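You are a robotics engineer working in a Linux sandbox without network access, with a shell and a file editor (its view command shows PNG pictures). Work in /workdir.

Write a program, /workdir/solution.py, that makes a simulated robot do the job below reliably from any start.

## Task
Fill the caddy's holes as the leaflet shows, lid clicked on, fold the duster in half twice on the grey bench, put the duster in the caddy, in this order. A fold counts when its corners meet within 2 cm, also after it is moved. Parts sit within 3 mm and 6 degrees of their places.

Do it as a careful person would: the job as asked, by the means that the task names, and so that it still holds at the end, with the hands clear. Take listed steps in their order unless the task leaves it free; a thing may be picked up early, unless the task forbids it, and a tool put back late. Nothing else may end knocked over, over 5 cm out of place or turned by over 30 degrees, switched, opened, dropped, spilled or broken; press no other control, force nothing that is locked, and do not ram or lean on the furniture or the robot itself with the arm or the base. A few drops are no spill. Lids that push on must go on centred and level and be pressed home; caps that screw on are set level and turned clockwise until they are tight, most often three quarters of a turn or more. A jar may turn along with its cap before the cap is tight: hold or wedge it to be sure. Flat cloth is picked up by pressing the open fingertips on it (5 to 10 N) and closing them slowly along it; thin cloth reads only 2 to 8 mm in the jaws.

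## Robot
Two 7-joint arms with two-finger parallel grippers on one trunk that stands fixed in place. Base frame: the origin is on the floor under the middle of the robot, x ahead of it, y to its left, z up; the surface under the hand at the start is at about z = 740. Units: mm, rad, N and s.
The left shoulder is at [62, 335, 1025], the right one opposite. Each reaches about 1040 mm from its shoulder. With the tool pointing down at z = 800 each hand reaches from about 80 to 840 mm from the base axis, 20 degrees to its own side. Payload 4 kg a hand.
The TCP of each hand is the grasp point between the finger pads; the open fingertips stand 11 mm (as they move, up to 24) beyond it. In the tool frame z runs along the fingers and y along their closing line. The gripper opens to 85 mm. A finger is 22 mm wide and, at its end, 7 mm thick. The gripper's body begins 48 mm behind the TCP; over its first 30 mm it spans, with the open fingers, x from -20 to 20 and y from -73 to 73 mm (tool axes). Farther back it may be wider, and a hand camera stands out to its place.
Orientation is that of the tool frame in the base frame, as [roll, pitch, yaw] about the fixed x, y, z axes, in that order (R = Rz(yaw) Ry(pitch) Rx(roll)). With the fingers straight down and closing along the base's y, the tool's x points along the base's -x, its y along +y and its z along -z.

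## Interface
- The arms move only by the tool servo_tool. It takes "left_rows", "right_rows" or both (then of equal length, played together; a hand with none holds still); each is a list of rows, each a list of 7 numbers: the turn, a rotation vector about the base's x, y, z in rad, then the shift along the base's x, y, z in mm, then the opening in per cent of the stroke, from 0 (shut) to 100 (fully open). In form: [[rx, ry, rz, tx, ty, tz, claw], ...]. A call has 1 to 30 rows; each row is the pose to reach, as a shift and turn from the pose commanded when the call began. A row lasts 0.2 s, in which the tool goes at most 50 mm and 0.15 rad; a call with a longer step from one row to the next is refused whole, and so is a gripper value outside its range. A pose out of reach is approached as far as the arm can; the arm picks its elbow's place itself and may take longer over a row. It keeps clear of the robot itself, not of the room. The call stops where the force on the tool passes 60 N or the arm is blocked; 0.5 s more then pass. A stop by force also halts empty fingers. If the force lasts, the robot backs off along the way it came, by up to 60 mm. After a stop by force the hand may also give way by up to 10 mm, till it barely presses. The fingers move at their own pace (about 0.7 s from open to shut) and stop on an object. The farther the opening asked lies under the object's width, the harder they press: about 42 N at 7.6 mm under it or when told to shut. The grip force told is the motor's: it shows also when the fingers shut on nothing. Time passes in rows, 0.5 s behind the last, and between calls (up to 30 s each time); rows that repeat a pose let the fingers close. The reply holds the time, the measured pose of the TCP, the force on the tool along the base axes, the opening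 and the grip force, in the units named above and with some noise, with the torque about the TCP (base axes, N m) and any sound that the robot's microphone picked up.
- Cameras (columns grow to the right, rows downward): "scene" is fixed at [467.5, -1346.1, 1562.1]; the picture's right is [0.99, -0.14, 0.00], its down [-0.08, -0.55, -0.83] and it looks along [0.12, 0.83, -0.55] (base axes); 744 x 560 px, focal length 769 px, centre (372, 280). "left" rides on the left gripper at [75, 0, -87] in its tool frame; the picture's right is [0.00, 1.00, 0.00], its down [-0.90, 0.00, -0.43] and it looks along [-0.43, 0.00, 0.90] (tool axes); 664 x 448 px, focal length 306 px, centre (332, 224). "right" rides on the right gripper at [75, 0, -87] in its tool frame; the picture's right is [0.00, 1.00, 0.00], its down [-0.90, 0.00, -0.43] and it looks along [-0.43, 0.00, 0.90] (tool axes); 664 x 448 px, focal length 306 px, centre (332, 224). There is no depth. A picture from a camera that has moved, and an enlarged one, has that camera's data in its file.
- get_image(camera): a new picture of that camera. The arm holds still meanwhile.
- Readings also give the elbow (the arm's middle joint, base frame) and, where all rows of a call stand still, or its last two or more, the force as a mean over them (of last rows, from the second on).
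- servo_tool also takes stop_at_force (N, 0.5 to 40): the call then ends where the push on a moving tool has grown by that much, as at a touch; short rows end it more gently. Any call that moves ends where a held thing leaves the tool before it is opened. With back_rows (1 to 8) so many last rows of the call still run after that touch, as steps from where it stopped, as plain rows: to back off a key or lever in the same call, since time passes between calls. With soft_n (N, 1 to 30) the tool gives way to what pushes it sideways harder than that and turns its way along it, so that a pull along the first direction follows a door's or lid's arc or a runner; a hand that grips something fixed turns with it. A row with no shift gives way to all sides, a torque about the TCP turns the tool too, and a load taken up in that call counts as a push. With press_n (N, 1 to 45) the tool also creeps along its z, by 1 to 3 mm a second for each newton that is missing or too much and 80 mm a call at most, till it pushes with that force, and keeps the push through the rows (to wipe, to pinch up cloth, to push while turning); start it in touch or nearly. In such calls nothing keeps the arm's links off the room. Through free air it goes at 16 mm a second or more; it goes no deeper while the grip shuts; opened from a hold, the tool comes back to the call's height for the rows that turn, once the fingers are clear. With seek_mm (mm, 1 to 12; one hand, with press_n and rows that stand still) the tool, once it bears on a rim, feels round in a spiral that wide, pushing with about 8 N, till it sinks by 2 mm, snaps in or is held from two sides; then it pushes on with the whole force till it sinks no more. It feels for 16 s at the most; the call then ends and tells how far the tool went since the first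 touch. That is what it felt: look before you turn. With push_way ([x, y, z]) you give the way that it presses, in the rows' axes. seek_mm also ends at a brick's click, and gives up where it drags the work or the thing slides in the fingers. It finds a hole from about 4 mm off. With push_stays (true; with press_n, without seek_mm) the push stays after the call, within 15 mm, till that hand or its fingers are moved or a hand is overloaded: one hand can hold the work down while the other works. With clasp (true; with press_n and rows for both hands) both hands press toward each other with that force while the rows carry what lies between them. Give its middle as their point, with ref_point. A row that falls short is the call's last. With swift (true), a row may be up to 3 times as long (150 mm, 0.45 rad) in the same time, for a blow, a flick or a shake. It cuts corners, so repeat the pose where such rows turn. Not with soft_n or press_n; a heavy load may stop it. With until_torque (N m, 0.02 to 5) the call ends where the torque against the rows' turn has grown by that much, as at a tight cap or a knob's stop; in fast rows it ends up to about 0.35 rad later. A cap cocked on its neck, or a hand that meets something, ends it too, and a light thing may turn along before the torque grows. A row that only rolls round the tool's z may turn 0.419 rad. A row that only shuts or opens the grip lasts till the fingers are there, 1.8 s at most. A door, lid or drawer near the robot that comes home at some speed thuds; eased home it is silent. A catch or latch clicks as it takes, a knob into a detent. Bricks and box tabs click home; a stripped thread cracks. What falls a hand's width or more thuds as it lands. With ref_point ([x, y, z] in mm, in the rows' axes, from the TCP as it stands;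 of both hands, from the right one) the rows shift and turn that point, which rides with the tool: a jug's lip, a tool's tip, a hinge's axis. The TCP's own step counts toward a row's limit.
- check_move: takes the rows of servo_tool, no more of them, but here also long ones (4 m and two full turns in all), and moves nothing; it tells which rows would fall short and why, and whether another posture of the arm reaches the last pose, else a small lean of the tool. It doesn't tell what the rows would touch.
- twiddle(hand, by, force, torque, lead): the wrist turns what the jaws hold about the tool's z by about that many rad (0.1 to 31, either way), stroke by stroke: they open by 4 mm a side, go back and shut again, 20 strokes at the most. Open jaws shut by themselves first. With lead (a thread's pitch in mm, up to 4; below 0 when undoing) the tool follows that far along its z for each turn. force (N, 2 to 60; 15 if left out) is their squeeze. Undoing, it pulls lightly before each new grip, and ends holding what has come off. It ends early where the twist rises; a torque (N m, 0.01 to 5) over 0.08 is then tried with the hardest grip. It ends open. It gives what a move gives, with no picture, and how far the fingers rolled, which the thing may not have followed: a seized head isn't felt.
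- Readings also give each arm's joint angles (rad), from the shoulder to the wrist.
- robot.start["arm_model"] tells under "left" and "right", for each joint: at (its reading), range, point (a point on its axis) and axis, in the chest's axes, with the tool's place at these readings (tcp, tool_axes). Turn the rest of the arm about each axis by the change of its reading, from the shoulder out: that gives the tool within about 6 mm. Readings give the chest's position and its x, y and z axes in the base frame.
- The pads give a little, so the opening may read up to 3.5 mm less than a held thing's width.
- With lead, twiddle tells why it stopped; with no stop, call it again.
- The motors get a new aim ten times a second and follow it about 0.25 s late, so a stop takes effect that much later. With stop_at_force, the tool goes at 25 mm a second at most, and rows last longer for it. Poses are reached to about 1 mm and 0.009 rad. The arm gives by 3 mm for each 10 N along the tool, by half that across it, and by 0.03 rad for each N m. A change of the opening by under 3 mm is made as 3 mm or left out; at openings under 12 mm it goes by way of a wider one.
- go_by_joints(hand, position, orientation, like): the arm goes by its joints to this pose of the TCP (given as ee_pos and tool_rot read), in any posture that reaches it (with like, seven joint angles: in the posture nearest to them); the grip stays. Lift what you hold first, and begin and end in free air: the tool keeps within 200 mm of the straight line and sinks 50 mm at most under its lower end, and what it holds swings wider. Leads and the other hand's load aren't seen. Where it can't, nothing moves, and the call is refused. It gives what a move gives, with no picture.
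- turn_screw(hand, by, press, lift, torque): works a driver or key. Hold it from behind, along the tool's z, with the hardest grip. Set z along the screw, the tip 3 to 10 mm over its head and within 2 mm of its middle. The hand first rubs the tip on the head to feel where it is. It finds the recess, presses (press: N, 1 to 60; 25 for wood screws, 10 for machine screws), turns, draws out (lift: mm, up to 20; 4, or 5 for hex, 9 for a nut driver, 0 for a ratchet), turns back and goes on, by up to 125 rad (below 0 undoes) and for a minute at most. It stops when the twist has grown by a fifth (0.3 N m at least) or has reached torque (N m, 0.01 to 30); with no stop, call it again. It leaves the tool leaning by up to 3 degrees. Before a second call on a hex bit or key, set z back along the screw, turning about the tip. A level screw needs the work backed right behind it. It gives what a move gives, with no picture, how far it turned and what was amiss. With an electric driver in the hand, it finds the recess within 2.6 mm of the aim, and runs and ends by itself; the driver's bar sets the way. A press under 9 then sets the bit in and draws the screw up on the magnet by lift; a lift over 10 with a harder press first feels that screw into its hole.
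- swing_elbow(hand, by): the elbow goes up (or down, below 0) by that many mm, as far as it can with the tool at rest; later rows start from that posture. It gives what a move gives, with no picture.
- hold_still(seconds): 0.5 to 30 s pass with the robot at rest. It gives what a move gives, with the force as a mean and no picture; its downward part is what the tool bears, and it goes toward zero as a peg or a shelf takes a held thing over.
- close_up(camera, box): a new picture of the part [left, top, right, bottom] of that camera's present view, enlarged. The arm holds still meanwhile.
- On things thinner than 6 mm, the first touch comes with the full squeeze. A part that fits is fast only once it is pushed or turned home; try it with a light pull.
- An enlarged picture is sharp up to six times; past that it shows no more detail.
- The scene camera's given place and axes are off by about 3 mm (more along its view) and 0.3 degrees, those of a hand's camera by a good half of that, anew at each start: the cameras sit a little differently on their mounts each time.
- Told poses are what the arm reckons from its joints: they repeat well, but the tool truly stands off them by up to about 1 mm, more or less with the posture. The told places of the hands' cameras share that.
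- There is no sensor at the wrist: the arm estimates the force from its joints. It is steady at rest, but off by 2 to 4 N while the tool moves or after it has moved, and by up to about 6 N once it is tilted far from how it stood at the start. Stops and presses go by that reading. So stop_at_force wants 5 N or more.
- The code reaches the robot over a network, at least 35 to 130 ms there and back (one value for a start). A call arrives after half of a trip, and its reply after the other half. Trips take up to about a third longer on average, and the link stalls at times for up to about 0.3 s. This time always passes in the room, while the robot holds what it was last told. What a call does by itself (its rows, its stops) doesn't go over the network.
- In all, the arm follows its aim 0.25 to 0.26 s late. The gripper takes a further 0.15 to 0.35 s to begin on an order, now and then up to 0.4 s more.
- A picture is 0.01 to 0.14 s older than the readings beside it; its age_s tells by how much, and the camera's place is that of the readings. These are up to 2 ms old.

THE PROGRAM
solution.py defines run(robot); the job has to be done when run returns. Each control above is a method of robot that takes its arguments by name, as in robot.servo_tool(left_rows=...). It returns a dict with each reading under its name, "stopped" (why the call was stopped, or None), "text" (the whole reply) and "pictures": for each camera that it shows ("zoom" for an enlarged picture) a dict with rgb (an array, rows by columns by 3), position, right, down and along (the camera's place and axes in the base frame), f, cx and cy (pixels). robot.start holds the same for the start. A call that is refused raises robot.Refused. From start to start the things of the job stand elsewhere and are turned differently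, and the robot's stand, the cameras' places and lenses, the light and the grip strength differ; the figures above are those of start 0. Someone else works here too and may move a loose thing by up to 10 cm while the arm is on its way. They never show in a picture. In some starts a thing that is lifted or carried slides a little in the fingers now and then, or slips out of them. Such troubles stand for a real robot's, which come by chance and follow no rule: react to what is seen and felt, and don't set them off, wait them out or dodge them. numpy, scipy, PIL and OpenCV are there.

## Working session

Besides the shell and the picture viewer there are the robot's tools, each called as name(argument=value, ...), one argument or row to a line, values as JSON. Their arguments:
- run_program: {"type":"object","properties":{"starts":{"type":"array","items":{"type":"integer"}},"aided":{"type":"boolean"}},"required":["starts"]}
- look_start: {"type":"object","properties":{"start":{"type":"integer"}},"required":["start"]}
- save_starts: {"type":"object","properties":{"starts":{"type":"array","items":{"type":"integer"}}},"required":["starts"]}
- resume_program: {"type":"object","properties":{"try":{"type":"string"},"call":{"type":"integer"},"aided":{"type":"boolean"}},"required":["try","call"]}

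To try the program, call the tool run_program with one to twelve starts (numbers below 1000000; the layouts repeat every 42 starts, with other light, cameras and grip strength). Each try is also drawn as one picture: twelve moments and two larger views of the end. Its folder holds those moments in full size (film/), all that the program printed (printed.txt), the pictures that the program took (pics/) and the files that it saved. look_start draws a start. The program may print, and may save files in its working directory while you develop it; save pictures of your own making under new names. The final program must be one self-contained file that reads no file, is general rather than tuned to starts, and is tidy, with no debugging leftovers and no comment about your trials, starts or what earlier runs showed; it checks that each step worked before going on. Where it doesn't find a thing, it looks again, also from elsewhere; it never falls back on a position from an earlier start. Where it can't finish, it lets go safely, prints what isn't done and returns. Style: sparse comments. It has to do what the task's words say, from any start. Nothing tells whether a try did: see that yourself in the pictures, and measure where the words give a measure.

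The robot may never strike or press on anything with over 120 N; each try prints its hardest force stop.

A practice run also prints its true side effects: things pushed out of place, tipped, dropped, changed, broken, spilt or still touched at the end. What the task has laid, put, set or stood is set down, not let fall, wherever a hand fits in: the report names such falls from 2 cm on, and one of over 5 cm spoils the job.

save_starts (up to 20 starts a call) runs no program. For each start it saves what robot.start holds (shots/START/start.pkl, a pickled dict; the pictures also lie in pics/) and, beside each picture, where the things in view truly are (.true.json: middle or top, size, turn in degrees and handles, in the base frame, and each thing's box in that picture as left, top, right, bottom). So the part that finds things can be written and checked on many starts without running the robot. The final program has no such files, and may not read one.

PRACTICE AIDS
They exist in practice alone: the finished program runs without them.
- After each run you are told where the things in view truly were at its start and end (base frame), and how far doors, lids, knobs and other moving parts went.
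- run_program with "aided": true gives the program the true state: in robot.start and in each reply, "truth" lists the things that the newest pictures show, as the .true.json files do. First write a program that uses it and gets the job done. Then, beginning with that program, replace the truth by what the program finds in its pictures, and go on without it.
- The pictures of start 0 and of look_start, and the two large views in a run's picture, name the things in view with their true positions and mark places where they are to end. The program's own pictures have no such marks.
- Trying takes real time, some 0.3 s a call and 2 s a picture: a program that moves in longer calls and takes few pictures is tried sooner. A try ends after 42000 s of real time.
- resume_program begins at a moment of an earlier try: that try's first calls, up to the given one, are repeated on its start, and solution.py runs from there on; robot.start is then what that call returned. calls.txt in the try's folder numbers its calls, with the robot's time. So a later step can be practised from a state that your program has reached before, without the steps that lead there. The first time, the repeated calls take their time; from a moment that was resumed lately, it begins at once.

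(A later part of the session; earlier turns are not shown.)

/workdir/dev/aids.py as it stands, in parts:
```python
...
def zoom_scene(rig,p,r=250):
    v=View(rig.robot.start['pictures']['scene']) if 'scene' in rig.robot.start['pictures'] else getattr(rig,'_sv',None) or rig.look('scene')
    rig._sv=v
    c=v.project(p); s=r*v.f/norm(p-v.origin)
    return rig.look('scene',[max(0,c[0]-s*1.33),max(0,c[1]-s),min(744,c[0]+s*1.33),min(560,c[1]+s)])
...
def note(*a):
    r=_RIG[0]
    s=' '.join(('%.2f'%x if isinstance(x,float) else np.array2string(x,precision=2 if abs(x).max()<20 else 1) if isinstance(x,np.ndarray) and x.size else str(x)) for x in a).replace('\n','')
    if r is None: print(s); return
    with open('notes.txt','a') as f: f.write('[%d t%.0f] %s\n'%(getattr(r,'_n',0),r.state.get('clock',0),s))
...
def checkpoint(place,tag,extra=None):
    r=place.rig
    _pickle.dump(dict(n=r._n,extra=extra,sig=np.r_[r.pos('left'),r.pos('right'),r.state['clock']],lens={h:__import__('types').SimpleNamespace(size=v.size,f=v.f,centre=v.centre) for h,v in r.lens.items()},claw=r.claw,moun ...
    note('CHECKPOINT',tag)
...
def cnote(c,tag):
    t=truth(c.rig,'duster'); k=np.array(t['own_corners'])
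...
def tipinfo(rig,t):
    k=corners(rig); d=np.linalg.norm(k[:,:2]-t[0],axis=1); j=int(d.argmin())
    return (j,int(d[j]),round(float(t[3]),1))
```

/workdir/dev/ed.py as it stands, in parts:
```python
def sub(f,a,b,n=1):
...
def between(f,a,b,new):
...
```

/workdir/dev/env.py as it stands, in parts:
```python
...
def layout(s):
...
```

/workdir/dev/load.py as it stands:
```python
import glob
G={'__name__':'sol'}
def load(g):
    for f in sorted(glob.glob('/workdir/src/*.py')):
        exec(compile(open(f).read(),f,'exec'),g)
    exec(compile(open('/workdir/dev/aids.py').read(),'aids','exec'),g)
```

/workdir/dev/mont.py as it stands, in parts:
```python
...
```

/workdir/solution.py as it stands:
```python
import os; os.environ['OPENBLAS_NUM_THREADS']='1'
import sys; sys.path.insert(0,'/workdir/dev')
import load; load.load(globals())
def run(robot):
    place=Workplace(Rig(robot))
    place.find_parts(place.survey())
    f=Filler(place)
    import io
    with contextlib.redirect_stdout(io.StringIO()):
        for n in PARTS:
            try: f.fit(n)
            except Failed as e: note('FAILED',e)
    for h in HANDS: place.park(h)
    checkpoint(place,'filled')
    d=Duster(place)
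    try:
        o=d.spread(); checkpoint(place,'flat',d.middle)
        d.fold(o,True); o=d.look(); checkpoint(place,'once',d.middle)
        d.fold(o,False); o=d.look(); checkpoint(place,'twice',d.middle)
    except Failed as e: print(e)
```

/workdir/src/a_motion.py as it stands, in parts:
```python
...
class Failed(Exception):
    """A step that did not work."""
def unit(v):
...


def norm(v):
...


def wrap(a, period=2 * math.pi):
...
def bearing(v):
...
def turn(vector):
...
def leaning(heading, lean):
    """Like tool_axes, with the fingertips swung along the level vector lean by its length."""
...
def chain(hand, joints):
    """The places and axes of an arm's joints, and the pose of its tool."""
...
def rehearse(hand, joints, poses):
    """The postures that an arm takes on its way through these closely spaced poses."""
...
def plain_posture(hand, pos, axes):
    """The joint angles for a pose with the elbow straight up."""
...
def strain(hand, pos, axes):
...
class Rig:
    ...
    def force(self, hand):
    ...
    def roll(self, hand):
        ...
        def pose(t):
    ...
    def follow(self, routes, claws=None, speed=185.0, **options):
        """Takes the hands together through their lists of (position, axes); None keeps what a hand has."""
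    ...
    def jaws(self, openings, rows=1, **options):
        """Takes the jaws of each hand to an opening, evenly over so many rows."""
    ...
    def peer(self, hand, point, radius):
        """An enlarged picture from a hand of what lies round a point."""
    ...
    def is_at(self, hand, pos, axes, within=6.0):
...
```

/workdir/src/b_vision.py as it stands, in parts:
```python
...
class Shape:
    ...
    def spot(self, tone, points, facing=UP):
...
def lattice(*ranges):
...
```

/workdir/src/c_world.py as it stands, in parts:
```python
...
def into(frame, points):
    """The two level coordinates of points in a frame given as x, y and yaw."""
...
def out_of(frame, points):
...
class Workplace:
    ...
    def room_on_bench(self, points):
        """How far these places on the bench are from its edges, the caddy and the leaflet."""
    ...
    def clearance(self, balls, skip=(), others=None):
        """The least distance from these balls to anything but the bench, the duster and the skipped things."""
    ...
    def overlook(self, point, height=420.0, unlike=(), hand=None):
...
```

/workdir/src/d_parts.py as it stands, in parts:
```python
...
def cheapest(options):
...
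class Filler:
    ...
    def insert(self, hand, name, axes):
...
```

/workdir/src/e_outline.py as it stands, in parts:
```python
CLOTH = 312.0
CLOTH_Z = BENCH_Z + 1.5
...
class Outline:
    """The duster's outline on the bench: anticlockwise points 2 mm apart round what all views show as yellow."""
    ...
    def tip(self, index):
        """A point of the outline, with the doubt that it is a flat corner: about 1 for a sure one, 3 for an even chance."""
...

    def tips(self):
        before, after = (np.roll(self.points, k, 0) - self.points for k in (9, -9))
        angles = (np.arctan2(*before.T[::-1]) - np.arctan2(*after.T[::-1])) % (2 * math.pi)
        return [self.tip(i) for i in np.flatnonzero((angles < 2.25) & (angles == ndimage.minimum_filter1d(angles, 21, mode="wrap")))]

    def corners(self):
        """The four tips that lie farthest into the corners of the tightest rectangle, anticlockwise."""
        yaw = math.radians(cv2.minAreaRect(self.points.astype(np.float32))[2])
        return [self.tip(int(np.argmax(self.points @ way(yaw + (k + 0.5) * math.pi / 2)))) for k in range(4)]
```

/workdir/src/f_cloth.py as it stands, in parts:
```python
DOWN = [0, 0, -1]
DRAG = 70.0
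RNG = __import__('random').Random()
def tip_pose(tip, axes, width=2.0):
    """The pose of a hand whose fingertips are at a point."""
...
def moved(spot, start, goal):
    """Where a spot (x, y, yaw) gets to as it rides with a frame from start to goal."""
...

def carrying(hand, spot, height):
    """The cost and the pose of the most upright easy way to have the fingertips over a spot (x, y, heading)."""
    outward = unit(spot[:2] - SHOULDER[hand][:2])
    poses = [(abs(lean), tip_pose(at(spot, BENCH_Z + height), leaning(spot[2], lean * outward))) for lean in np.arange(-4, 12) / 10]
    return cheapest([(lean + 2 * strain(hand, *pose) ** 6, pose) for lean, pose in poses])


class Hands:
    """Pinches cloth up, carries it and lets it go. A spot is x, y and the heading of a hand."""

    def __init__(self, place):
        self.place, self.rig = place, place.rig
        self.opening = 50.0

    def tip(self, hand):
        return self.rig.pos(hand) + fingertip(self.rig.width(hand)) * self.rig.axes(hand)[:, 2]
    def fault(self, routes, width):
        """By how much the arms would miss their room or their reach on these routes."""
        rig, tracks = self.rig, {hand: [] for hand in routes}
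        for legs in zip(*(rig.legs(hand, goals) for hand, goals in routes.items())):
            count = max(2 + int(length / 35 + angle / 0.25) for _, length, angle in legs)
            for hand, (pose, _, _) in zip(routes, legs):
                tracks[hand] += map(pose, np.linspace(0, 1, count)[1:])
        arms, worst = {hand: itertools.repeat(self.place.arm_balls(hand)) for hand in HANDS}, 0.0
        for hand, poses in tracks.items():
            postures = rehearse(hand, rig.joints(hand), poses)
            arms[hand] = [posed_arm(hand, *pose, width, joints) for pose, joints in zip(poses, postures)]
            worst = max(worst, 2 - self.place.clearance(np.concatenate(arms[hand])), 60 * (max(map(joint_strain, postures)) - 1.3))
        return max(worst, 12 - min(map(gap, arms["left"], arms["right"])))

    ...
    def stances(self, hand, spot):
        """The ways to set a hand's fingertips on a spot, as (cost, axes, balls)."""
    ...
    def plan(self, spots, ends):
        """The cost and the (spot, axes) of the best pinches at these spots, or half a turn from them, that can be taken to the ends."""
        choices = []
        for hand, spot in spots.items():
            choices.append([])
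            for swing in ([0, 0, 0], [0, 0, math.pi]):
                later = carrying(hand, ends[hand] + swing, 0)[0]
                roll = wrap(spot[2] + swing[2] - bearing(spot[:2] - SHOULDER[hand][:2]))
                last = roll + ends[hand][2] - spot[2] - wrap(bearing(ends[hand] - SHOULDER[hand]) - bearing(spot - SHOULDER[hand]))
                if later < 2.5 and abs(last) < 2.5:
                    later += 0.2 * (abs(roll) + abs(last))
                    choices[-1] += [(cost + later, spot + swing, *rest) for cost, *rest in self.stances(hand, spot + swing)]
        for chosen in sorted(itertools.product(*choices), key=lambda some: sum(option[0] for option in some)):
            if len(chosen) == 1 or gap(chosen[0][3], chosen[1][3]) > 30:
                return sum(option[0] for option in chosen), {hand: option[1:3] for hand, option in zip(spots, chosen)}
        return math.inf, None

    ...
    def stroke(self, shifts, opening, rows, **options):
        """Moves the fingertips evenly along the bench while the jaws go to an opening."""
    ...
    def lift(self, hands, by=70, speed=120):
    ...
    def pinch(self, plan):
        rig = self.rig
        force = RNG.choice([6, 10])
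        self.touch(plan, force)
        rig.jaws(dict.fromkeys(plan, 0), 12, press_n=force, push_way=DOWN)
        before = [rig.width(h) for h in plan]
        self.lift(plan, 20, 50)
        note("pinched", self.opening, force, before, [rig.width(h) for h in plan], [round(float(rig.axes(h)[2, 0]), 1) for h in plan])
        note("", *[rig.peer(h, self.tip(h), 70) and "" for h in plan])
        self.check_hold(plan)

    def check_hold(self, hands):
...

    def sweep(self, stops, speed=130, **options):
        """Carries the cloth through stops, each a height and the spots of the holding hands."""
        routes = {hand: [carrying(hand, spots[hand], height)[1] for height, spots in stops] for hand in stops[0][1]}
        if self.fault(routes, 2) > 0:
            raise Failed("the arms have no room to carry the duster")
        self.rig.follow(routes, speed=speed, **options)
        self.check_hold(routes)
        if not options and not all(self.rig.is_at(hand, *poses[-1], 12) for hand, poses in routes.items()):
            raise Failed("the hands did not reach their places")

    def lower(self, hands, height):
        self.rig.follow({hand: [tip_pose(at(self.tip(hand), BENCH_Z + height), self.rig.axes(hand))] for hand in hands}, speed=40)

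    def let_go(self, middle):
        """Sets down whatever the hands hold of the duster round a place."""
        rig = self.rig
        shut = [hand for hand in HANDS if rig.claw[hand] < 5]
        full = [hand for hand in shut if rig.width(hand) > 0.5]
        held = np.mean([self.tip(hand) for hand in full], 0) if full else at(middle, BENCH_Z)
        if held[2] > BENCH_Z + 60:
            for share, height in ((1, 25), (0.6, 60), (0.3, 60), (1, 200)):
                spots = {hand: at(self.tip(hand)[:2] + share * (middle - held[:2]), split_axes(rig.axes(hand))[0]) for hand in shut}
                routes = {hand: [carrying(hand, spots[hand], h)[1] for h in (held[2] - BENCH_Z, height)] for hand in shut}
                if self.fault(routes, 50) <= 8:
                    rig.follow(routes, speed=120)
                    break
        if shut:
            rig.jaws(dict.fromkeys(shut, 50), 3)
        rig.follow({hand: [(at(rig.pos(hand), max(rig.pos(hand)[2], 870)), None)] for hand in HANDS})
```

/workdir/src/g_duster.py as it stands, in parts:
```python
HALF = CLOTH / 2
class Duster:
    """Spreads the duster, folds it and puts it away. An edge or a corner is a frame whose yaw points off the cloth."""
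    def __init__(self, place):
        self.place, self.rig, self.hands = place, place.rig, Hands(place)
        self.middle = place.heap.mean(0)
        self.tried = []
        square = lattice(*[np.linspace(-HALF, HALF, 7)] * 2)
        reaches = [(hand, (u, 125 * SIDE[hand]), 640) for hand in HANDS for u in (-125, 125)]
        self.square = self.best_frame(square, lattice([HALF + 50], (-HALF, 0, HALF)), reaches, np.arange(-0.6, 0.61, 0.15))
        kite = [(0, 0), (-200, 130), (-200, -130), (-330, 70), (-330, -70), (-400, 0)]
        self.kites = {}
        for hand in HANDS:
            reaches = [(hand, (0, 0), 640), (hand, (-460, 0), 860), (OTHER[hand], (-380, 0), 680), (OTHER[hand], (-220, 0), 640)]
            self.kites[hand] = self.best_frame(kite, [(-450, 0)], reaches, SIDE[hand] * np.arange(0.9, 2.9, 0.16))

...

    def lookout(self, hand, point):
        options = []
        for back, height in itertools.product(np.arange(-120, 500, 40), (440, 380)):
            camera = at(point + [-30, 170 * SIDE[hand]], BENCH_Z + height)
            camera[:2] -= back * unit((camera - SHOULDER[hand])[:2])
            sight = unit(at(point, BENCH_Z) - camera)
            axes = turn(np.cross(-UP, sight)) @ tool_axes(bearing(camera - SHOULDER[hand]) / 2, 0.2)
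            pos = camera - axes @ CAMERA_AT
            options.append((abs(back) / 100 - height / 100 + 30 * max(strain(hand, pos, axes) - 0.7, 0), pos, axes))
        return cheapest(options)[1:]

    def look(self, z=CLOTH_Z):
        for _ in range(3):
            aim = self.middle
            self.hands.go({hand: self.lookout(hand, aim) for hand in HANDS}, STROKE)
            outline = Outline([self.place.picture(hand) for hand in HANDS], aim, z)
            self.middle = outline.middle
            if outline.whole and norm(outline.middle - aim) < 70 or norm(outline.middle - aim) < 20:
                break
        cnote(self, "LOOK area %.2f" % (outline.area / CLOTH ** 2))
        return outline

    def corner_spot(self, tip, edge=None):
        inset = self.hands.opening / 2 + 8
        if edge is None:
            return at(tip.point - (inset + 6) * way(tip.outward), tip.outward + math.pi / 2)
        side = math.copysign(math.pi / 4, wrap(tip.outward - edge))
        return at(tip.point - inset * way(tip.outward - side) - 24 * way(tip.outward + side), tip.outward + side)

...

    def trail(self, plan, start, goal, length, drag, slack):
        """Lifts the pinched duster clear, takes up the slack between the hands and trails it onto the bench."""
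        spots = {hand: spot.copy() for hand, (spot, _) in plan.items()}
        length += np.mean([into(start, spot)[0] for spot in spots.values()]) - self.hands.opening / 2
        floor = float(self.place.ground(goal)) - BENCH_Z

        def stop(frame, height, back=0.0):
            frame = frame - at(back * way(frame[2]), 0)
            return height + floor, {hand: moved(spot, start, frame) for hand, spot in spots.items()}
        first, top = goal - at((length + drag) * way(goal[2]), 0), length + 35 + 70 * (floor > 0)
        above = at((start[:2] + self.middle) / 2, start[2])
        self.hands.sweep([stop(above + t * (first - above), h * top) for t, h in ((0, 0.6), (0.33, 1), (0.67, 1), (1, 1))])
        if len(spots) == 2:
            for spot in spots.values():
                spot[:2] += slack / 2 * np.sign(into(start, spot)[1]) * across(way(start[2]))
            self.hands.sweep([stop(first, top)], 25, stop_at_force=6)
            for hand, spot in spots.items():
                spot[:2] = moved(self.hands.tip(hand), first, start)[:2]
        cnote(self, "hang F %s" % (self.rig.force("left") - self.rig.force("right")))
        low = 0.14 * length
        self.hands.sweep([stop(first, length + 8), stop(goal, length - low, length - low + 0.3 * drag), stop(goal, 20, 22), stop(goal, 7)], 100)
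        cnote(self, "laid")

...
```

```bash
cd /workdir && cat dev/ed.py && python3 - <<'E'
import sys; sys.path.insert(0,'/workdir/dev')
from ed import *
s=open('src/f_cloth.py').read()
def rep(s,a,b,new):
    i=s.index(a); j=s.index(b,i) if b else len(s); return s[:i]+new+s[j:]
s=rep(s,'def carrying(','class Hands','''def carrying(hand, spot, height, tilt=0.0):
    """The cost and the pose of the easy way nearest to a tilt to have the fingertips over a spot (x, y, heading)."""
    outward = unit(spot[:2] - SHOULDER[hand][:2])
    poses = [(abs(lean), tip_pose(at(spot, BENCH_Z + height), leaning(spot[2], tilt + lean * outward))) for lean in np.arange(-4, 12) / 10]
    return cheapest([(lean + 2 * strain(hand, *pose) ** 6 + 9 * (pose[1][2, 2] > -0.62 and height < 40), pose) for lean, pose in poses])


def splay(spots, hand):
    """The lean that keeps a hand off the other one."""
    inward = spots.get(OTHER[hand], spots[hand])[:2] - spots[hand][:2]
    return unit(inward) * max(0.0, 240 - norm(inward)) / 400


''')
s=rep(s,'    def sweep(','    def let_go','''    def sweep(self, stops, speed=130, **options):
        """Carries the cloth through stops, each a height, the spots of the holding hands and their tilt."""
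        routes = {hand: [carrying(hand, spots[hand], height, tilt + splay(spots, hand))[1] for height, spots, tilt in stops] for hand in stops[0][1]}
        if self.fault(routes, 2) > 0:
            raise Failed("the arms have no room to carry the duster")
        self.rig.follow(routes, speed=speed, **options)
        self.check_hold(routes)
        if not options and not all(self.rig.is_at(hand, *poses[-1], 12) for hand, poses in routes.items()):
            raise Failed("the hands did not reach their places")

    def tension(self):
        return (self.rig.force("left") - self.rig.force("right")) @ unit(self.tip("right") - self.tip("left")) / 2

''')
s=s.replace('''        note("", *[rig.peer(h, self.tip(h), 70) and "" for h in plan])\n''','')
s=s.replace('''        return max(worst, 12 - min(map(gap, arms["left"], arms["right"])))''','''            worst > 0 and note("FAULT", hand, self.place.clearance(np.concatenate(arms[hand])), max(postures, key=joint_strain), int(np.argmax(list(map(joint_strain, postures)))), len(postures))
        min(map(gap, arms["left"], arms["right"])) < 12 and width < 5 and note("FAULT gap", np.array(list(map(gap, arms["left"], arms["right"])))[::3])
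        return max(worst, 12 - min(map(gap, arms["left"], arms["right"])))''').replace("worst > 0 and note","worst > 0 and width < 5 and note")
open('src/f_cloth.py','w').write(s)

s=open('src/g_duster.py').read()
s=rep(s,'        self.tried = []','    def lookout','''        self.tried, self.released = [], []
        reaches = [(hand, (u, 125 * SIDE[hand])) for hand in HANDS for u in (-125, 125)]
        self.square = self.best_frame(HALF, HALF, reaches, np.arange(-0.6, 0.61, 0.15))[1]

    def best_frame(self, depth, width, wrists, yaws):
        """The cost and the frame of the place where a rectangle has the most room and the wrists get to their points best."""
        place = self.place
        frames = lattice(np.arange(280, 860, 12), np.arange(-420, 620, 16), yaws)

        def spots(point):
            c, s = np.cos(frames[:, 2]), np.sin(frames[:, 2])
            return frames[:, :2] + np.c_[c * point[0] - s * point[1], s * point[0] + c * point[1]]
        cost = 0.5 * (frames[:, 2] - np.median(yaws)) ** 2
        for more, wanted, scale in ((0, 45, 16), (50, 20, 40)):
            points = lattice(np.linspace(-depth - more, depth + more, 5), np.linspace(-width, width, 5))
            cost += (np.maximum(wanted - np.min([place.room_on_bench(spots(p)) for p in points], 0), 0) / scale) ** 2
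        for hand, point in wrists:
            far = np.linalg.norm(spots(point) - SHOULDER[hand][:2], axis=1)
            cost += (np.maximum(far - 640, 0) / 60) ** 2 + (np.maximum(380 - far, 0) / 60) ** 2 + far / 3000
        return cost.min(), frames[np.argmin(cost)]

''')
s=rep(s,'    def corner_spot',None,'''    def corner_spot(self, tip, edge):
        side = math.copysign(math.pi / 4, wrap(tip.outward - edge))
        return at(tip.point - (self.hands.opening / 2 + 8) * way(tip.outward - side) - 22 * way(tip.outward + side), tip.outward + side)

    def doubt(self, tip):
        return tip.doubt + 0.7 * sum(norm(tip.point - spot) < 25 for spot in self.tried)

    def edge_passes(self, outline, tips):
        """Ways to take the duster by what may be neighbouring corners and lay it out, as (cost, tips, spots, start, goal)."""
        for first, second in itertools.permutations(tips, 2):
            chord = norm(second.point - first.point)
            start = at((first.point + second.point) / 2, bearing(second.point - first.point) - math.pi / 2)
            beyond = into(start, outline.points)[0]
            if chord > 160 and beyond.max() < 30 - beyond.min():
                skew = abs(wrap(first.outward - start[2] + math.pi / 4)) + abs(wrap(second.outward - start[2] - math.pi / 4))
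                again = all(any(norm(tip.point - spot) < 80 for spot in self.released) for tip in (first, second))
                cost = self.doubt(first) + self.doubt(second) + 0.4 * skew + max(0, 280 - chord) / 22 + beyond.max() / 50
                cost += 2.5 * (chord > CLOTH + 15) + 3 * again
                for hands, yaw in ((HANDS[::-1], self.square[2]), (HANDS, self.square[2] + math.pi)):
                    swing = wrap(yaw - start[2])
                    spots = {hand: self.corner_spot(tip, start[2]) for hand, tip in zip(hands, (first, second))}
                    if abs(swing) < 1.9:
                        goal = at(self.square[:2] + (HALF - 45) * way(yaw), start[2] + swing)
                        yield cost + 0.1 * swing ** 2, (first, second), spots, start, goal

    def choose(self, passes):
        """The cheapest of these passes that the hands can make, with its plan in place of its spots."""
        best = (math.inf,)
        for cost, held, spots, start, goal in sorted(passes, key=lambda option: option[0]):
            if cost < best[0]:
                effort, plan = self.hands.plan(spots, {hand: moved(spot, start, goal) for hand, spot in spots.items()})
                best = cheapest([best, (cost + 0.25 * effort, held, plan, start, goal)])
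        if best[0] == math.inf:
            raise Failed("no hand gets at the duster")
        note("PASS", "".join(h[0] for h in best[2]), best[0], [tipinfo(self.rig, t) for t in best[1]], "|", best[3], best[4])
        return best[1:]

    def trail(self, plan, start, goal, length, drag, slack, tilt=0.0):
        """Lifts the pinched duster clear, takes up the slack between the hands and trails it onto the bench."""
        hands, spots = self.hands, {hand: spot.copy() for hand, (spot, _) in plan.items()}
        length += np.mean([into(start, spot)[0] for spot in spots.values()]) - hands.opening / 2

        def stop(frame, height, back=0.0, share=0.0):
            frame = frame - at(back * way(frame[2]), 0)
            return height, {hand: moved(spot, start, frame) for hand, spot in spots.items()}, -share * tilt * way(frame[2])

        def set_span(span):
            line = spots["left"][:2] - spots["right"][:2]
            for hand in HANDS:
                spots[hand][:2] += SIDE[hand] * (span - norm(line)) / 2 * unit(line)
        first, top = goal - at((length + drag) * way(goal[2]), 0), length + 35
        above = at((start[:2] + self.middle) / 2, start[2])
        hands.sweep([stop(above + t * (first - above), h * top) for t, h in ((0, 0.6), (0.33, 1), (0.67, 1), (1, 1))])
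        span = norm(hands.tip("left") - hands.tip("right"))
        widest = span + slack
        for _ in range(5):
            if span < widest - 5 and hands.tension() < 2.6:
                set_span(min(widest, span + 70))
                hands.sweep([stop(first, top)], 20, stop_at_force=6)
                span = norm(hands.tip("left") - hands.tip("right"))
                note("span", span, hands.tension())
        set_span(span - 2 * max(0, hands.tension() - 2.5))
        cnote(self, "hang")
        low = 0.14 * length
        hands.sweep([stop(first, length + 8, 0, 0.2), stop(goal, length - low, length - low + 0.3 * drag, 0.5),
                     stop(goal, 20, 22, 1), stop(goal, 2, 0, 1)], 100)
        cnote(self, "laid")

    def lay_out(self, outline):
        """Takes the duster up by the likeliest corners and lays it out again."""
        hands = self.hands
        hands.opening = RNG.choice([58, 68])
        held, plan, start, goal = self.choose(self.edge_passes(outline, outline.tips()))
        self.tried = self.tried[-3:] + [tip.point for tip in held]
        hands.pinch(plan)
        self.released = []
        self.trail(plan, start, goal, CLOTH, DRAG, 1.3 * CLOTH - norm(held[0].point - held[1].point))
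        self.middle = goal[:2] - (HALF - 45) * way(goal[2])
        self.released = [hands.tip(hand)[:2] for hand in HANDS]
        onward = {hand: (hands.opening / 2 + 4) * way(goal[2]) for hand in plan}
        hands.stroke(onward, min(STROKE, hands.opening + 6), 9, press_n=5, push_way=DOWN)
        hands.lift(plan)

    def spread(self):
        """Lays the duster out until more than half of it lies flat, and returns the frame of its middle line."""
        for attempt in range(8):
            try:
                outline = self.look()
                line = outline.flat_half()
                if line is not None:
                    return line
                self.lay_out(outline)
            except Failed as trouble:
                note("TROUBLE", trouble)
                self.hands.let_go(self.square[:2])
        raise Failed("the duster could not be spread")

    def fold(self, line, width):
        """Takes the duster up along a middle line of this half width and lays it down doubled."""
        hands, passes, grip = self.hands, [], width - 24
        hands.opening = RNG.choice([60, 72])
        wide = max(grip, 150)
        wrists = [(hand, (u, -wide * SIDE[hand])) for hand in HANDS for u in (0, 270)]
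        for side in (1, -1) if width > 100 else (0,):
            later = [(hand, (-150 * side * SIDE[hand], 0)) for hand in HANDS]
            cost, frame = self.best_frame(HALF / 2, width, wrists + later, math.pi + 0.7 * side + np.arange(-0.6, 0.61, 0.15))
            for start in (line, line + [0, 0, math.pi]):
                spots = {hand: at(out_of(start, (0, -grip * SIDE[hand])), start[2] + math.pi / 2) for hand in HANDS}
                swing = wrap(frame[2] - start[2])
                if abs(swing) < 2:
                    passes.append((cost + 0.3 * swing ** 2, (), spots, start, at(out_of(frame, (HALF / 2 - 35, 0)), start[2] + swing)))
        _, plan, start, goal = self.choose(passes)
        hands.pinch(plan)
        self.trail(plan, start, goal, HALF, 45, 0, 0.75)
        zoom_scene(self.rig, at(goal, 760), 150)
        self.rig.jaws(dict.fromkeys(HANDS, 18), 2)
        self.rig.follow({hand: [(self.rig.pos(hand) + at(45 * way(goal[2]), z), None) for z in (22, 70)] for hand in HANDS}, speed=70)
        self.middle = goal[:2] - (HALF / 2 - 35) * way(goal[2])
        outline = self.look(CLOTH_Z + 3)
        zoom_scene(self.rig, at(self.middle, 750), 120)
        return outline.box(goal[2])

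    def stow(self, packet):
        hands, place = self.hands, self.place
        hands.opening = RNG.choice([60, 80])
        passes, tray = [], out_of(place.caddy, TRAY_MIDDLE[:2])
        for hand, k, j in itertools.product(HANDS, (0, 1), range(4)):
            swing = wrap(place.caddy[2] + j * math.pi / 2 - packet[2])
            passes.append((0.2 * swing ** 2, (), {hand: packet + [0, 0, k * math.pi / 2]}, packet, at(tray, packet[2] + swing)))
        _, plan, start, goal = self.choose(passes)
        hands.pinch(plan)
        hand, (spot, _) = next(iter(plan.items()))
        hands.sweep([(130, {hand: moved(spot, start, start + t * (goal - start))}, 0.0) for t in np.linspace(0, 1, 4)])
        cnote(self, "hang")
        zoom_scene(self.rig, at(goal, 830), 120)
        hands.sweep([(12, {hand: moved(spot, start, goal)}, 0.0)], 60)
        cnote(self, "laid")
        hands.stroke({hand: np.zeros(2)}, hands.opening, 9, press_n=4, push_way=DOWN)
        hands.lift(plan)
        self.middle = tray
''')
open('src/g_duster.py','w').write(s)

s=open('src/e_outline.py').read()
s=rep(s,'    def tips(',None,'''    def tips(self):
        before, after = (np.roll(self.points, k, 0) - self.points for k in (9, -9))
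        angles = (np.arctan2(*before.T[::-1]) - np.arctan2(*after.T[::-1])) % (2 * math.pi)
        return [self.tip(i) for i in np.flatnonzero((angles < 2.5) & (angles == ndimage.minimum_filter1d(angles, 21, mode="wrap")))]

    def flat_half(self):
        """The frame of the middle line, if the duster lies flat from one of its edges to beyond that line."""
        best = 1.0, None
        for first, second in itertools.permutations([tip for tip in self.tips() if tip.doubt < 2.6], 2):
            side = norm(second.point - first.point)
            edge = at((first.point + second.point) / 2, bearing(second.point - first.point) + math.pi / 2)
            u, v = into(edge, self.points)
            if abs(side - CLOTH) < 14 and u.min() > -8 and self.area > 0.78 * CLOTH ** 2:
                hem, flanks = u[(np.abs(v) < side / 2 - 12) & (u < 100)], np.abs(v[(u > 15) & (u < 205)]) - side / 2
                note("half", side, np.abs(hem).max(), np.abs(flanks).max())
                fault = max(np.abs(hem).max() / 7, np.abs(flanks).max() / 11)
                best = cheapest([best, (fault, at(out_of(edge, (CLOTH / 2 + hem.mean(), 0)), edge[2]))])
        return best[1]

    def box(self, yaw):
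        """The frame, turned nearly by yaw, and the size of the tightest rectangle."""
        yaw += wrap(math.radians(cv2.minAreaRect(self.points.astype(np.float32))[2]) - yaw, math.pi / 2)
        local = np.array(into(np.array([0, 0, yaw]), self.points))
        note("box", np.ptp(local, axis=1), self.area / np.ptp(local, axis=1).prod())
        return at(out_of(np.array([0, 0, yaw]), (local.min(1) + local.max(1)) / 2), yaw), np.ptp(local, axis=1)
''')
open('src/e_outline.py','w').write(s)
s=open('solution.py').read()
s=rep(s,'    try:\n        o=d.spread()',None,'''    try:
        line=d.spread(); checkpoint(place,'flat',(d.middle,line))
        line,size=d.fold(line,HALF); checkpoint(place,'once',(d.middle,line))
        line,size=d.fold(line+[0,0,math.pi/2],HALF/2); checkpoint(place,'twice',(d.middle,line))
        d.stow(line); place.overlook(d.middle,300); cnote(d,'LOOK end')
    except Failed as e: print(e); note('TROUBLE',e)
''')
open('solution.py','w').write(s)
E
sed -i 's|            outline = Outline(\[self.place.picture(hand) for hand in HANDS\], aim, z)|&|' src/g_duster.py; grep -n "TRAY_MIDDLE =" src/*.py; ls tmp/*.py; cat tmp/t9.py 2>/dev/null | head -60
```

```text
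def sub(f,a,b,n=1):
    import glob
    if len(f)==1: f=glob.glob('/workdir/src/%s_*.py'%f)[0]
    s=open(f).read(); assert a in s,(f,a); open(f,'w').write(s.replace(a,b,n))
def between(f,a,b,new):
    import glob
    if len(f)==1: f=glob.glob('/workdir/src/%s_*.py'%f)[0]
    s=open(f).read(); i=s.index(a); j=s.index(b,i) if b else len(s); open(f,'w').write(s[:i]+new+s[j:])
src/b_vision.py:279:TRAY_MIDDLE = np.array([0.0, 42.0])
tmp/fit.py
tmp/kin.py
tmp/lay.py
tmp/stub_fill.py
tmp/stub_stress.py
tmp/t.py
tmp/t1.py
tmp/t2.py
tmp/t3.py
tmp/t4.py
tmp/t5.py
tmp/t6.py
tmp/t7.py
tmp/t8.py
tmp/tips.py
tmp/v.py
```

```bash
cd /workdir && cat > dev/mock.py <<'E'
import os; os.environ['OPENBLAS_NUM_THREADS']='1'
import sys; sys.path.insert(0,'/workdir/dev')
import env
from env import *
LOG=[]
def _note(*a): LOG.append(' '.join('%.2f'%x if isinstance(x,float) else str(x) for x in a))
env.note=_note; env.cnote=env.zoom_scene=env.tipinfo=lambda *a:None
Rig.call=env._call0
class Mock:
    class Refused(Exception): pass
    def __init__(s):
        s.j={h:plain_posture(h,*PARK[h]) for h in HANDS}; s.w={h:85. for h in HANDS}; s.t=0; s.start=s.state(); s.worst=0; s.gap=999
    def state(s):
        d={'stopped':None,'clock':s.t,'text':''}
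        for h in HANDS:
            _,_,p,R=chain(h,s.j[h]); d.update({h+'_ee_pos':p,h+'_tool_rot':Rotation.from_matrix(R).as_euler('xyz'),h+'_width':s.w[h],h+'_ft_force':[0,0,0],h+'_joint angles':s.j[h]})
        u=unit(d['right_ee_pos']-d['left_ee_pos']); d['left_ft_force']=3*u; d['right_ft_force']=-3*u
        return d
    def servo_tool(s,**a):
        for h in HANDS:
            if h+'_rows' in a:
                _,_,p,R=chain(h,s.j[h]); rows=np.array(a[h+'_rows']); n=len(rows)
                assert np.linalg.norm(np.diff(np.r_[np.zeros((1,3)),rows[:,3:6]],axis=0),axis=1).max()<=50
                js=rehearse(h,s.j[h],[(p+r[3:6],turn(r[:3])@R) for r in rows]); s.j[h]=js[-1]; s.w[h]=max(2,rows[-1,6]*.85); s.worst=max(s.worst,*map(joint_strain,js))
        s.t+=.5+.2*n
        return s.state()
    def swing_elbow(s,hand,by): s.j[hand]=plain_posture(hand,*chain(hand,s.j[hand])[2:]); return s.state()
    def go_by_joints(s,hand,like,**k): s.j[hand]=np.array(like); return s.state()
def outline_of(poly):
    o=Outline.__new__(Outline); P=np.array(list(poly)+[poly[0]],float)[:,:2]
    if cv2.contourArea(P.astype(np.float32),True)<0: P=P[::-1]
    run=np.r_[0,np.cumsum(np.linalg.norm(np.diff(P,axis=0),axis=1))]
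    o.points=np.stack([np.interp(np.arange(0,run[-1],2),run,a) for a in P.T],1)
    m=cv2.moments(o.points.astype(np.float32)); o.area=m['m00']; o.middle=np.array([m['m10'],m['m01']])/o.area; o.whole=True
    def tip(i):
        (_,b,_),(_,a,_)=o.arm(i,-4,-44),o.arm(i,4,44); ang=(bearing(b)-bearing(a))%(2*math.pi)
        return Tip(o.points[i],bearing(-a-b),ang,1+2*abs(ang-math.pi/2),i)
    o.tip=tip
    return o
def rect(f,a,b): return out_of(f,[(a,b),(-a,b),(-a,-b),(a,-b)])
def setup(s):
    p=layout(s); p.rig=Rig(Mock()); p.heap=np.array(p.box)[:,:2]; d=Duster(p); p.heap=np.zeros((0,2)); LOG.clear(); return p,d
E
cat > tmp/m1.py <<'E'
import sys; sys.path.insert(0,'/workdir/dev')
from mock import *
import time
def one(s):
    t0=time.time(); p,d=setup(s); stage='fold1'; out=''
    tr=d.trail
    def trail(plan,start,goal,*a): d.goal=goal; return tr(plan,start,goal,*a)
    d.trail=trail
    try:
        d.look=lambda z=0:outline_of(rect(at(d.middle,d.goal[2]),78,156)); d.middle=d.square[:2]
        line,_=d.fold(d.square,HALF); stage='fold2'; out+=str(line)
        d.look=lambda z=0:outline_of(rect(at(d.middle,d.goal[2]),78,78))
        line,_=d.fold(line+[0,0,math.pi/2],HALF/2); stage='stow'; out+=str(line)
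        d.stow(line); stage='ok'
    except Failed as e: stage+=' '+str(e)+' '+' | '.join(l for l in LOG if 'FAULT' in l)
    return '%d %s %s %s w%.1f %.0fs'%(s,d.square,out,stage,p.rig.robot.worst,time.time()-t0)
if __name__=='__main__':
    import multiprocessing as mp
    for r in mp.Pool(2).imap(one,[int(a) for a in sys.argv[1:]] or range(42)): print(r[:230])
E
python3 tmp/m1.py 4 5 6 12 21 23 28 41
```

```text
4 [556.  12.   0.] [568.  -36.    2.6] fold2 no hand gets at the duster  w0.8 1s
5 [544.  -4.   0.]  fold1 the arms have no room to carry the duster FAULT left 141.85 [ 0.2  0.8 -0.1  2.   0.7 -0.3  1.3] 10 13 | FAULT right 142.67 [ 1.3  0.9  0.3  2.   0.9  0.7 -1.1] 12 13 w0.4 0s
6 [544.  -4.   0.]  fold1 the arms have no room to carry the duster FAULT left 148.87 [ 0.2  0.8 -0.1  2.   0.7 -0.3  1.3] 10 13 | FAULT right 112.46 [ 1.3  0.9  0.2  2.   1.   0.7 -1.1] 12 13 w0.5 0s
12 [508.  -4.   0.]  fold1 the arms have no room to carry the duster FAULT left 128.83 [-0.   0.8 -0.3  2.1  0.7 -0.3  1.6] 11 12 | FAULT right 124.49 [ 1.2  0.9  0.1  1.9  0.8  0.9 -1.1] 11 12 w0.5 0s
21 [544.  -4.   0.]  fold1 the arms have no room to carry the duster FAULT right 87.70 [ 0.2  0.8 -0.1  2.   0.7 -0.3  1.3] 10 13 w0.4 0s
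23 [532.  -4.   0.]  fold1 the arms have no room to carry the duster FAULT right 76.14 [ 0.2  0.8 -0.1  2.   0.7 -0.3  1.3] 10 13 w0.4 0s
28 [568.  -4.   0.]  fold1 the arms have no room to carry the duster FAULT right 89.27 [ 0.   0.9 -0.3  2.   0.6 -0.3  1.4] 11 12 w0.2 0s
41 [568.  -4.   0.]  fold1 the arms have no room to carry the duster FAULT right 96.53 [ 0.   0.9 -0.3  2.   0.6 -0.3  1.5] 11 12 w0.3 0s
```

```bash
cd /workdir && python3 - <<'E'
import sys; sys.path.insert(0,'/workdir/dev')
from ed import *
sub('f','each a height, the spots of the holding hands and their tilt.','each a height and the spots of the holding hands.')
sub('f','tilt + splay(spots, hand))[1] for height, spots, tilt in stops]','splay(spots, hand))[1] for height, spots in stops]')
sub('f',' + 9 * (pose[1][2, 2] > -0.62 and height < 40)','')
sub('g',', slack, tilt=0.0):',', slack):')
sub('g',', back=0.0, share=0.0):',', back=0.0):')
sub('g',', -share * tilt * way(frame[2])','')
between('g','        hands.sweep([stop(first, length + 8','        cnote(self, "laid")','''        hands.sweep([stop(first, length + 8), stop(goal, length - low, length - low + 0.3 * drag), stop(goal, 20, 22), stop(goal, 4)], 100)
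''')
between('g','        wide = max(grip','        _, plan, start, goal','''        for side in (1, -1) if width > 100 else (0,):
            wrists = [(hand, (u, 150 * SIDE[hand])) for hand in HANDS for u in (-50, 50)]
            wrists += [(hand, (150 * side * SIDE[hand], 0)) for hand in HANDS]
            cost, frame = self.best_frame(HALF / 2, width, wrists, 0.75 * side + np.arange(-0.6, 0.61, 0.15))
            for start, onward in itertools.product((line, line + [0, 0, math.pi]), (1, -1)):
                spots = {hand: at(out_of(start, (0, onward * grip * SIDE[hand])), start[2] + math.pi / 2) for hand in HANDS}
                swing = wrap(bearing(onward * way(frame[2])) - start[2])
                goal = at(out_of(frame, (onward * (HALF / 2 - 35), 0)), start[2] + swing)
                if abs(swing) < 2:
                    passes.append((cost + 0.3 * swing ** 2, (), spots, start, goal))
''')
sub('g','HALF, 45, 0, 0.75)','HALF, 45, 0)')
between('g','        self.rig.jaws(dict.fromkeys(HANDS, 18)','        self.middle = goal[:2] - (HALF / 2','''        self.rig.jaws(dict.fromkeys(HANDS, 14), 1)
        self.rig.follow({hand: [(self.rig.pos(hand) + at(u * way(goal[2]), z), None) for u, z in ((10, 14), (50, 14), (55, 70))] for hand in HANDS},
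                        dict.fromkeys(HANDS, 30), 60)
''')
E
python3 tmp/m1.py 4 5 6 12 21 23 28 41
cat > tmp/t.py <<'E'
import sys; sys.path.insert(0,'/workdir/dev')
from mock import *
p,d=setup(5); h=d.hands; h.opening=66
for yaw in (0,0.4,0.8,1.2,1.57):
    f=np.array([540,0,yaw]); sp={k:at(out_of(f,(0,54*SIDE[k])),yaw+math.pi/2) for k in HANDS}
    for sl in (0,1):
      for sr in (0,1):
        A=h.stances('left',sp['left']+[0,0,sl*math.pi]); B=h.stances('right',sp['right']+[0,0,sr*math.pi])
        o=sorted((round(a[0]+b[0],1),round(math.asin(a[1][2,0]),1),round(math.asin(b[1][2,0]),1),int(gap(a[2],b[2]))) for a in A for b in B)
        print(yaw,sl,sr,len(A),len(B),[x for x in o if x[3]>15][:3])
E
python3 tmp/t.py
```

```text
0 0 0 8 8 [(1.2, -0.2, 0.4, 16), (1.6, -0.6, 0.2, 34), (1.6, -0.4, 0.4, 38)]
0 0 1 8 8 [(0.8, -0.2, -0.2, 22), (np.float64(0.9), -0.4, 0.0, 23), (np.float64(0.9), 0.0, -0.4, 23)]
0 1 0 8 8 [(np.float64(2.4), 0.4, 0.6, 31), (np.float64(2.4), 0.6, 0.4, 31), (np.float64(3.2), 0.6, 0.6, 59)]
0 1 1 8 8 [(1.2, 0.4, -0.2, 16), (1.6, 0.2, -0.6, 34), (1.6, 0.4, -0.4, 38)]
0.4 0 0 4 8 [(np.float64(1.6), -0.6, 0.2, 34), (np.float64(1.7), -0.2, 0.4, 16), (np.float64(2.0), -0.4, 0.4, 38)]
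0.4 0 1 4 8 [(np.float64(1.1), -0.4, 0.0, 23), (np.float64(1.2), -0.6, 0.0, 47), (np.float64(1.2), -0.2, -0.2, 22)]
0.4 1 0 7 8 [(np.float64(2.6), 0.4, 0.6, 31), (np.float64(2.7), 0.2, 0.8, 33), (np.float64(3.4), 0.4, 0.8, 59)]
0.4 1 1 7 8 [(np.float64(1.5), 0.4, -0.2, 16), (1.6, 0.2, -0.6, 34), (np.float64(1.9), 0.4, -0.4, 38)]
0.8 0 0 0 8 []
0.8 0 1 0 8 []
0.8 1 0 4 8 [(np.float64(3.2), 0.2, 0.8, 33)]
0.8 1 1 4 8 [(np.float64(2.0), 0.2, -0.6, 34)]
1.2 0 0 0 6 []
1.2 0 1 0 7 []
1.2 1 0 4 6 []
1.2 1 1 4 7 []
1.57 0 0 4 4 []
1.57 0 1 4 5 [(np.float64(1.0), -0.4, 0.0, 23), (1.2, -0.6, 0.0, 47), (1.6, -0.6, 0.2, 27)]
1.57 1 0 7 4 []
1.57 1 1 7 5 [(np.float64(2.2), 0.4, -0.2, 16), (np.float64(2.5), 0.6, 0.0, 24), (np.float64(3.6), 0.6, -0.2, 43)]multiprocessing.pool.RemoteTraceback: 
"""
Traceback (most recent call last):
  File "/workdir/tmp/m1.py", line 14, in one
    d.stow(line); stage='ok'
    ~~~~~~^^^^^^
  File "/workdir/src/g_duster.py", line 185, in stow
    hands.sweep([(130, {hand: moved(spot, start, start + t * (goal - start))}, 0.0) for t in np.linspace(0, 1, 4)])
    ~~~~~~~~~~~^^^^^^^^^^^^^^^^^^^^^^^^^^^^^^^^^^^^^^^^^^^^^^^^^^^^^^^^^^^^^^^^^^^^^^^^^^^^^^^^^^^^^^^^^^^^^^^^^^^^
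  File "/workdir/src/f_cloth.py", line 140, in sweep
    routes = {hand: [carrying(hand, spots[hand], height, splay(spots, hand))[1] for height, spots in stops] for hand in stops[0][1]}
                                                                                    ^^^^^^^^^^^^^
ValueError: too many values to unpack (expected 2)
"""

The above exception was the direct cause of the following exception:

Traceback (most recent call last):
  File "/workdir/tmp/m1.py", line 19, in <module>
    for r in mp.Pool(2).imap(one,[int(a) for a in sys.argv[1:]] or range(42)): print(r[:230])
             ~~~~~~~~~~~~~~~^^^^^^^^^^^^^^^^^^^^^^^^^^^^^^^^^^^^^^^^^^^^^^^^^
ValueError: too many values to unpack (expected 2)
```

```bash
cd /workdir && python3 - <<'E'
import sys; sys.path.insert(0,'/workdir/dev')
from ed import *
sub('g','0.75 * side + np.arange(-0.6, 0.61, 0.15)','1.45 * side + np.arange(-0.36, 0.37, 0.12)')
sub('g','))}, 0.0) for t','))}) for t'); sub('g','goal)}, 0.0)], 60)','goal)})], 60)')
sub('f','chosen[1][3]) > 30','chosen[1][3]) > 28')
sub('f','max(0.0, 240 - norm(inward)) / 400','max(0.0, 240 - norm(inward)) / 420')
E
python3 tmp/m1.py
```

```text
0 [616.  -4.   0.]  fold1 the arms have no room to carry the duster FAULT gap [95.  90.7 86.4 95.  82.9 48.8 25.6  8.5 -3. ] w0.0 0s
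1 [496.  124.   -0.4] [436.   44.   -1.4][448.  28.   3.] ok w1.5 1s
2 [640.  -4.   0.]  fold1 the arms have no room to carry the duster FAULT gap [ 11.8  -3.1 -13.2 -14.9] w0.5 0s
3 [484.  252.   -0.4] [436.   44.   -1.4][448.  -4.   0.] ok w1.4 1s
4 [556.  12.   0.]  fold1 the arms have no room to carry the duster FAULT gap [17.7 10.4 20.2] w0.3 0s
5 [544.  -4.   0.]  fold1 the arms have no room to carry the duster FAULT gap [95.  90.2 87.2 89.1 89.1 56.3 10.1] w0.0 0s
6 [544.  -4.   0.] [ 532.  -148.     1.2][460.   -4.    6.3] ok w0.5 1s
7 [496.  -4.   0.] [484.  -68.    1.3][448.   -4.    6.3] ok w0.4 1s
8 [616.  -4.   0.]  fold1 the arms have no room to carry the duster FAULT gap [95.  90.7 86.4 95.  82.9 50.4 27.6 11.7  0.9] w0.0 0s
9 [508.  108.   -0.3] [436.   44.   -1.4][448.  -4.   0.] ok w1.5 1s
10 [ 532.  -132.     0.2]  fold1 the arms have no room to carry the duster FAULT gap [95.  90.4 90.4 87.7 71.5 32.2] w0.0 0s
11 [616.  44.   0.]  fold1 the arms have no room to carry the duster FAULT gap [95.  90.2 87.2 89.7 72.6 31.  19.9  4.8] w0.0 0s
12 [508.  -4.   0.] [484.  -68.    1.3][448.   -4.    6.3] ok w0.4 1s
13 [568. -20.   0.]  fold1 the arms have no room to carry the duster FAULT gap [17.9  9.2 17.4] w0.3 0s
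14 [616.  76.   0.]  fold1 the arms have no room to carry the duster FAULT gap [95.  90.2 87.2 88.9 58.4 23.5 11.4  0.9] w0.0 0s
15 [652.  60.   0.]  fold1 the arms have no room to carry the duster FAULT gap [95.  90.3 85.7 86.6 81.9 55.2 29.9  4. ] w0.2 0s
16 [532.  -4.   0.]  fold1 the arms have no room to carry the duster FAULT gap [14.  11.1 31.5] w0.2 0s
17 [532.  76.   0.]  fold1 the arms have no room to carry the duster FAULT gap [95.  89.4 89.4 86.  85.7 39. ] w0.0 0s
18 [484.  252.   -0.4] [436.   44.   -1.4][448.  -4.   0.] ok w1.4 1s
19 [508.   28.   -0.1] [484.   76.   -1.3][448.  -4.   0.] ok w0.3 1s
20 [568. 124.   0.]  fold1 the arms have no room to carry the duster FAULT gap [15.2  6.8 14.9] w0.5 0s
21 [544.  -4.   0.]  fold1 the arms have no room to carry the duster FAULT gap [95.  89.4 89.4 86.  92.1 41.4] w0.0 0s
22 [556. 124.   0.]  fold1 the arms have no room to carry the duster FAULT gap [95.  89.4 89.4 86.  74.7 38.1  1.8] w0.0 0s
23 [532.  -4.   0.]  fold1 the arms have no room to carry the duster FAULT gap [14.  11.1 31.5] w0.2 0s
24 [568. 188.   0.]  fold1 the arms have no room to carry the duster FAULT gap [95.  90.9 88.3 89.9 82.8 52.8 21.6] w0.1 0s
25 [616.  -4.   0.]  fold1 the arms have no room to carry the duster FAULT gap [95.  90.7 86.4 95.  82.9 48.8 25.6  8.5 -3. ] w0.0 0s
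26 [ 544. -148.    0.]  fold1 the arms have no room to carry the duster FAULT gap [95.  90.2 87.2 89.1 82.4 47.9 11.9] w0.0 0s
27 [508. -20.   0.] [ 508.  -100.     4.7][460.   -4.    6.3] ok w0.4 1s
28 [568.  -4.   0.]  fold1 the arms have no room to carry the duster FAULT gap [17.7  9.1 17.3] w0.3 0s
29 [496.  -4.   0.] [484.  -68.    1.3][448.   -4.    6.3] ok w0.4 1s
30 [568.  -4.   0.]  fold1 the arms have no room to carry the duster FAULT gap [17.7  9.1 17.3] w0.3 0s
31 [520.  172.   -0.3] [472.   60.   -1.4] fold2 the arms have no room to carry the duster FAULT gap [20.6 20.6 20.6] w0.6 1s
32 [496.  -4.   0.] [484.   76.   -1.3][448.  -4.   0.] ok w0.3 1s
33 [652.  12.   0.]  fold1 the arms have no room to carry the duster FAULT gap [95.  90.9 85.7 91.5 82.5 72.  43.9 22.4 -3.9] w0.0 0s
34 [ 496. -148.    0.] [532.  236.    1.8][460.   -4.    6.3] ok w1.1 1s
35 [592. 124.   0.]  fold1 the arms have no room to carry the duster FAULT gap [15.1 -2.8 -2.7 -3.7] w0.4 0s
36 [ 520. -116.    0.]  fold1 the arms have no room to carry the duster FAULT gap [19.  16.6 38.8] w0.3 0s
37 [520. -20.   0.] [520.  108.    1.7][460.   -4.    6.3] ok w0.5 1s
38 [532.  44.   0.]  fold1 the arms have no room to carry the duster FAULT gap [95.  89.4 89.4 86.  89.3 40.7] w0.0 0s
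39 [496.  236.   -0.4] [436.   44.   -1.4][448.  -4.   0.] ok w1.5 1s
40 [568.  76.   0.]  fold1 the arms have no room to carry the duster FAULT gap [16.3  9.2 19. ] w0.3 0s
41 [568.  -4.   0.]  fold1 the arms have no room to carry the duster FAULT gap [17.4 10.2 20. ] w0.3 0s
```

```bash
cd /workdir && python3 - <<'E'
import sys; sys.path.insert(0,'/workdir/dev')
from ed import *
between('f','def splay','class Hands','''def splay(spots, hand, more):
    """The lean that keeps a hand off the other one."""
    inward = spots.get(OTHER[hand], spots[hand])[:2] - spots[hand][:2]
    return unit(inward) * max(0.0, 240 - norm(inward)) / 420 + more * unit(unit(inward) - [0, SIDE[hand]])


''')
between('f','        routes = {hand: [carrying(hand, spots[hand], height, splay','        self.rig.follow(routes, speed=speed, **options)','''        for more in (0, 0.15, 0.3, 0.5):
            routes = {hand: [carrying(hand, spots[hand], height, splay(spots, hand, more))[1] for height, spots in stops] for hand in stops[0][1]}
            if self.fault(routes, 2) <= 10 * more:
                break
        else:
            raise Failed("the arms have no room to carry the duster")
''')
E
python3 tmp/m1.py | grep -v " ok w0"
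```

```text
1 [496.  124.   -0.4] [436.   44.   -1.4][448.  28.   3.] ok w1.5 1s
3 [484.  252.   -0.4] [436.   44.   -1.4][448.  -4.   0.] ok w1.4 1s
9 [508.  108.   -0.3] [436.   44.   -1.4][448.  -4.   0.] ok w1.5 1s
18 [484.  252.   -0.4] [436.   44.   -1.4][448.  -4.   0.] ok w1.4 1s
31 [520.  172.   -0.3] [472.   60.   -1.4] fold2 the arms have no room to carry the duster FAULT gap [20.6 20.6 20.6] | FAULT right 75.93 [ 0.2  0.7 -0.5  2.1  0.3  0.   0.4] 7 10 | FAULT right 64.38 [ 0.1  0.8 -0.7  2.1  0.2  0.1
34 [ 496. -148.    0.] [532.  236.    1.8][460.   -4.    6.3] ok w1.1 1s
39 [496.  236.   -0.4] [436.   44.   -1.4][448.  -4.   0.] ok w1.4 1s
```

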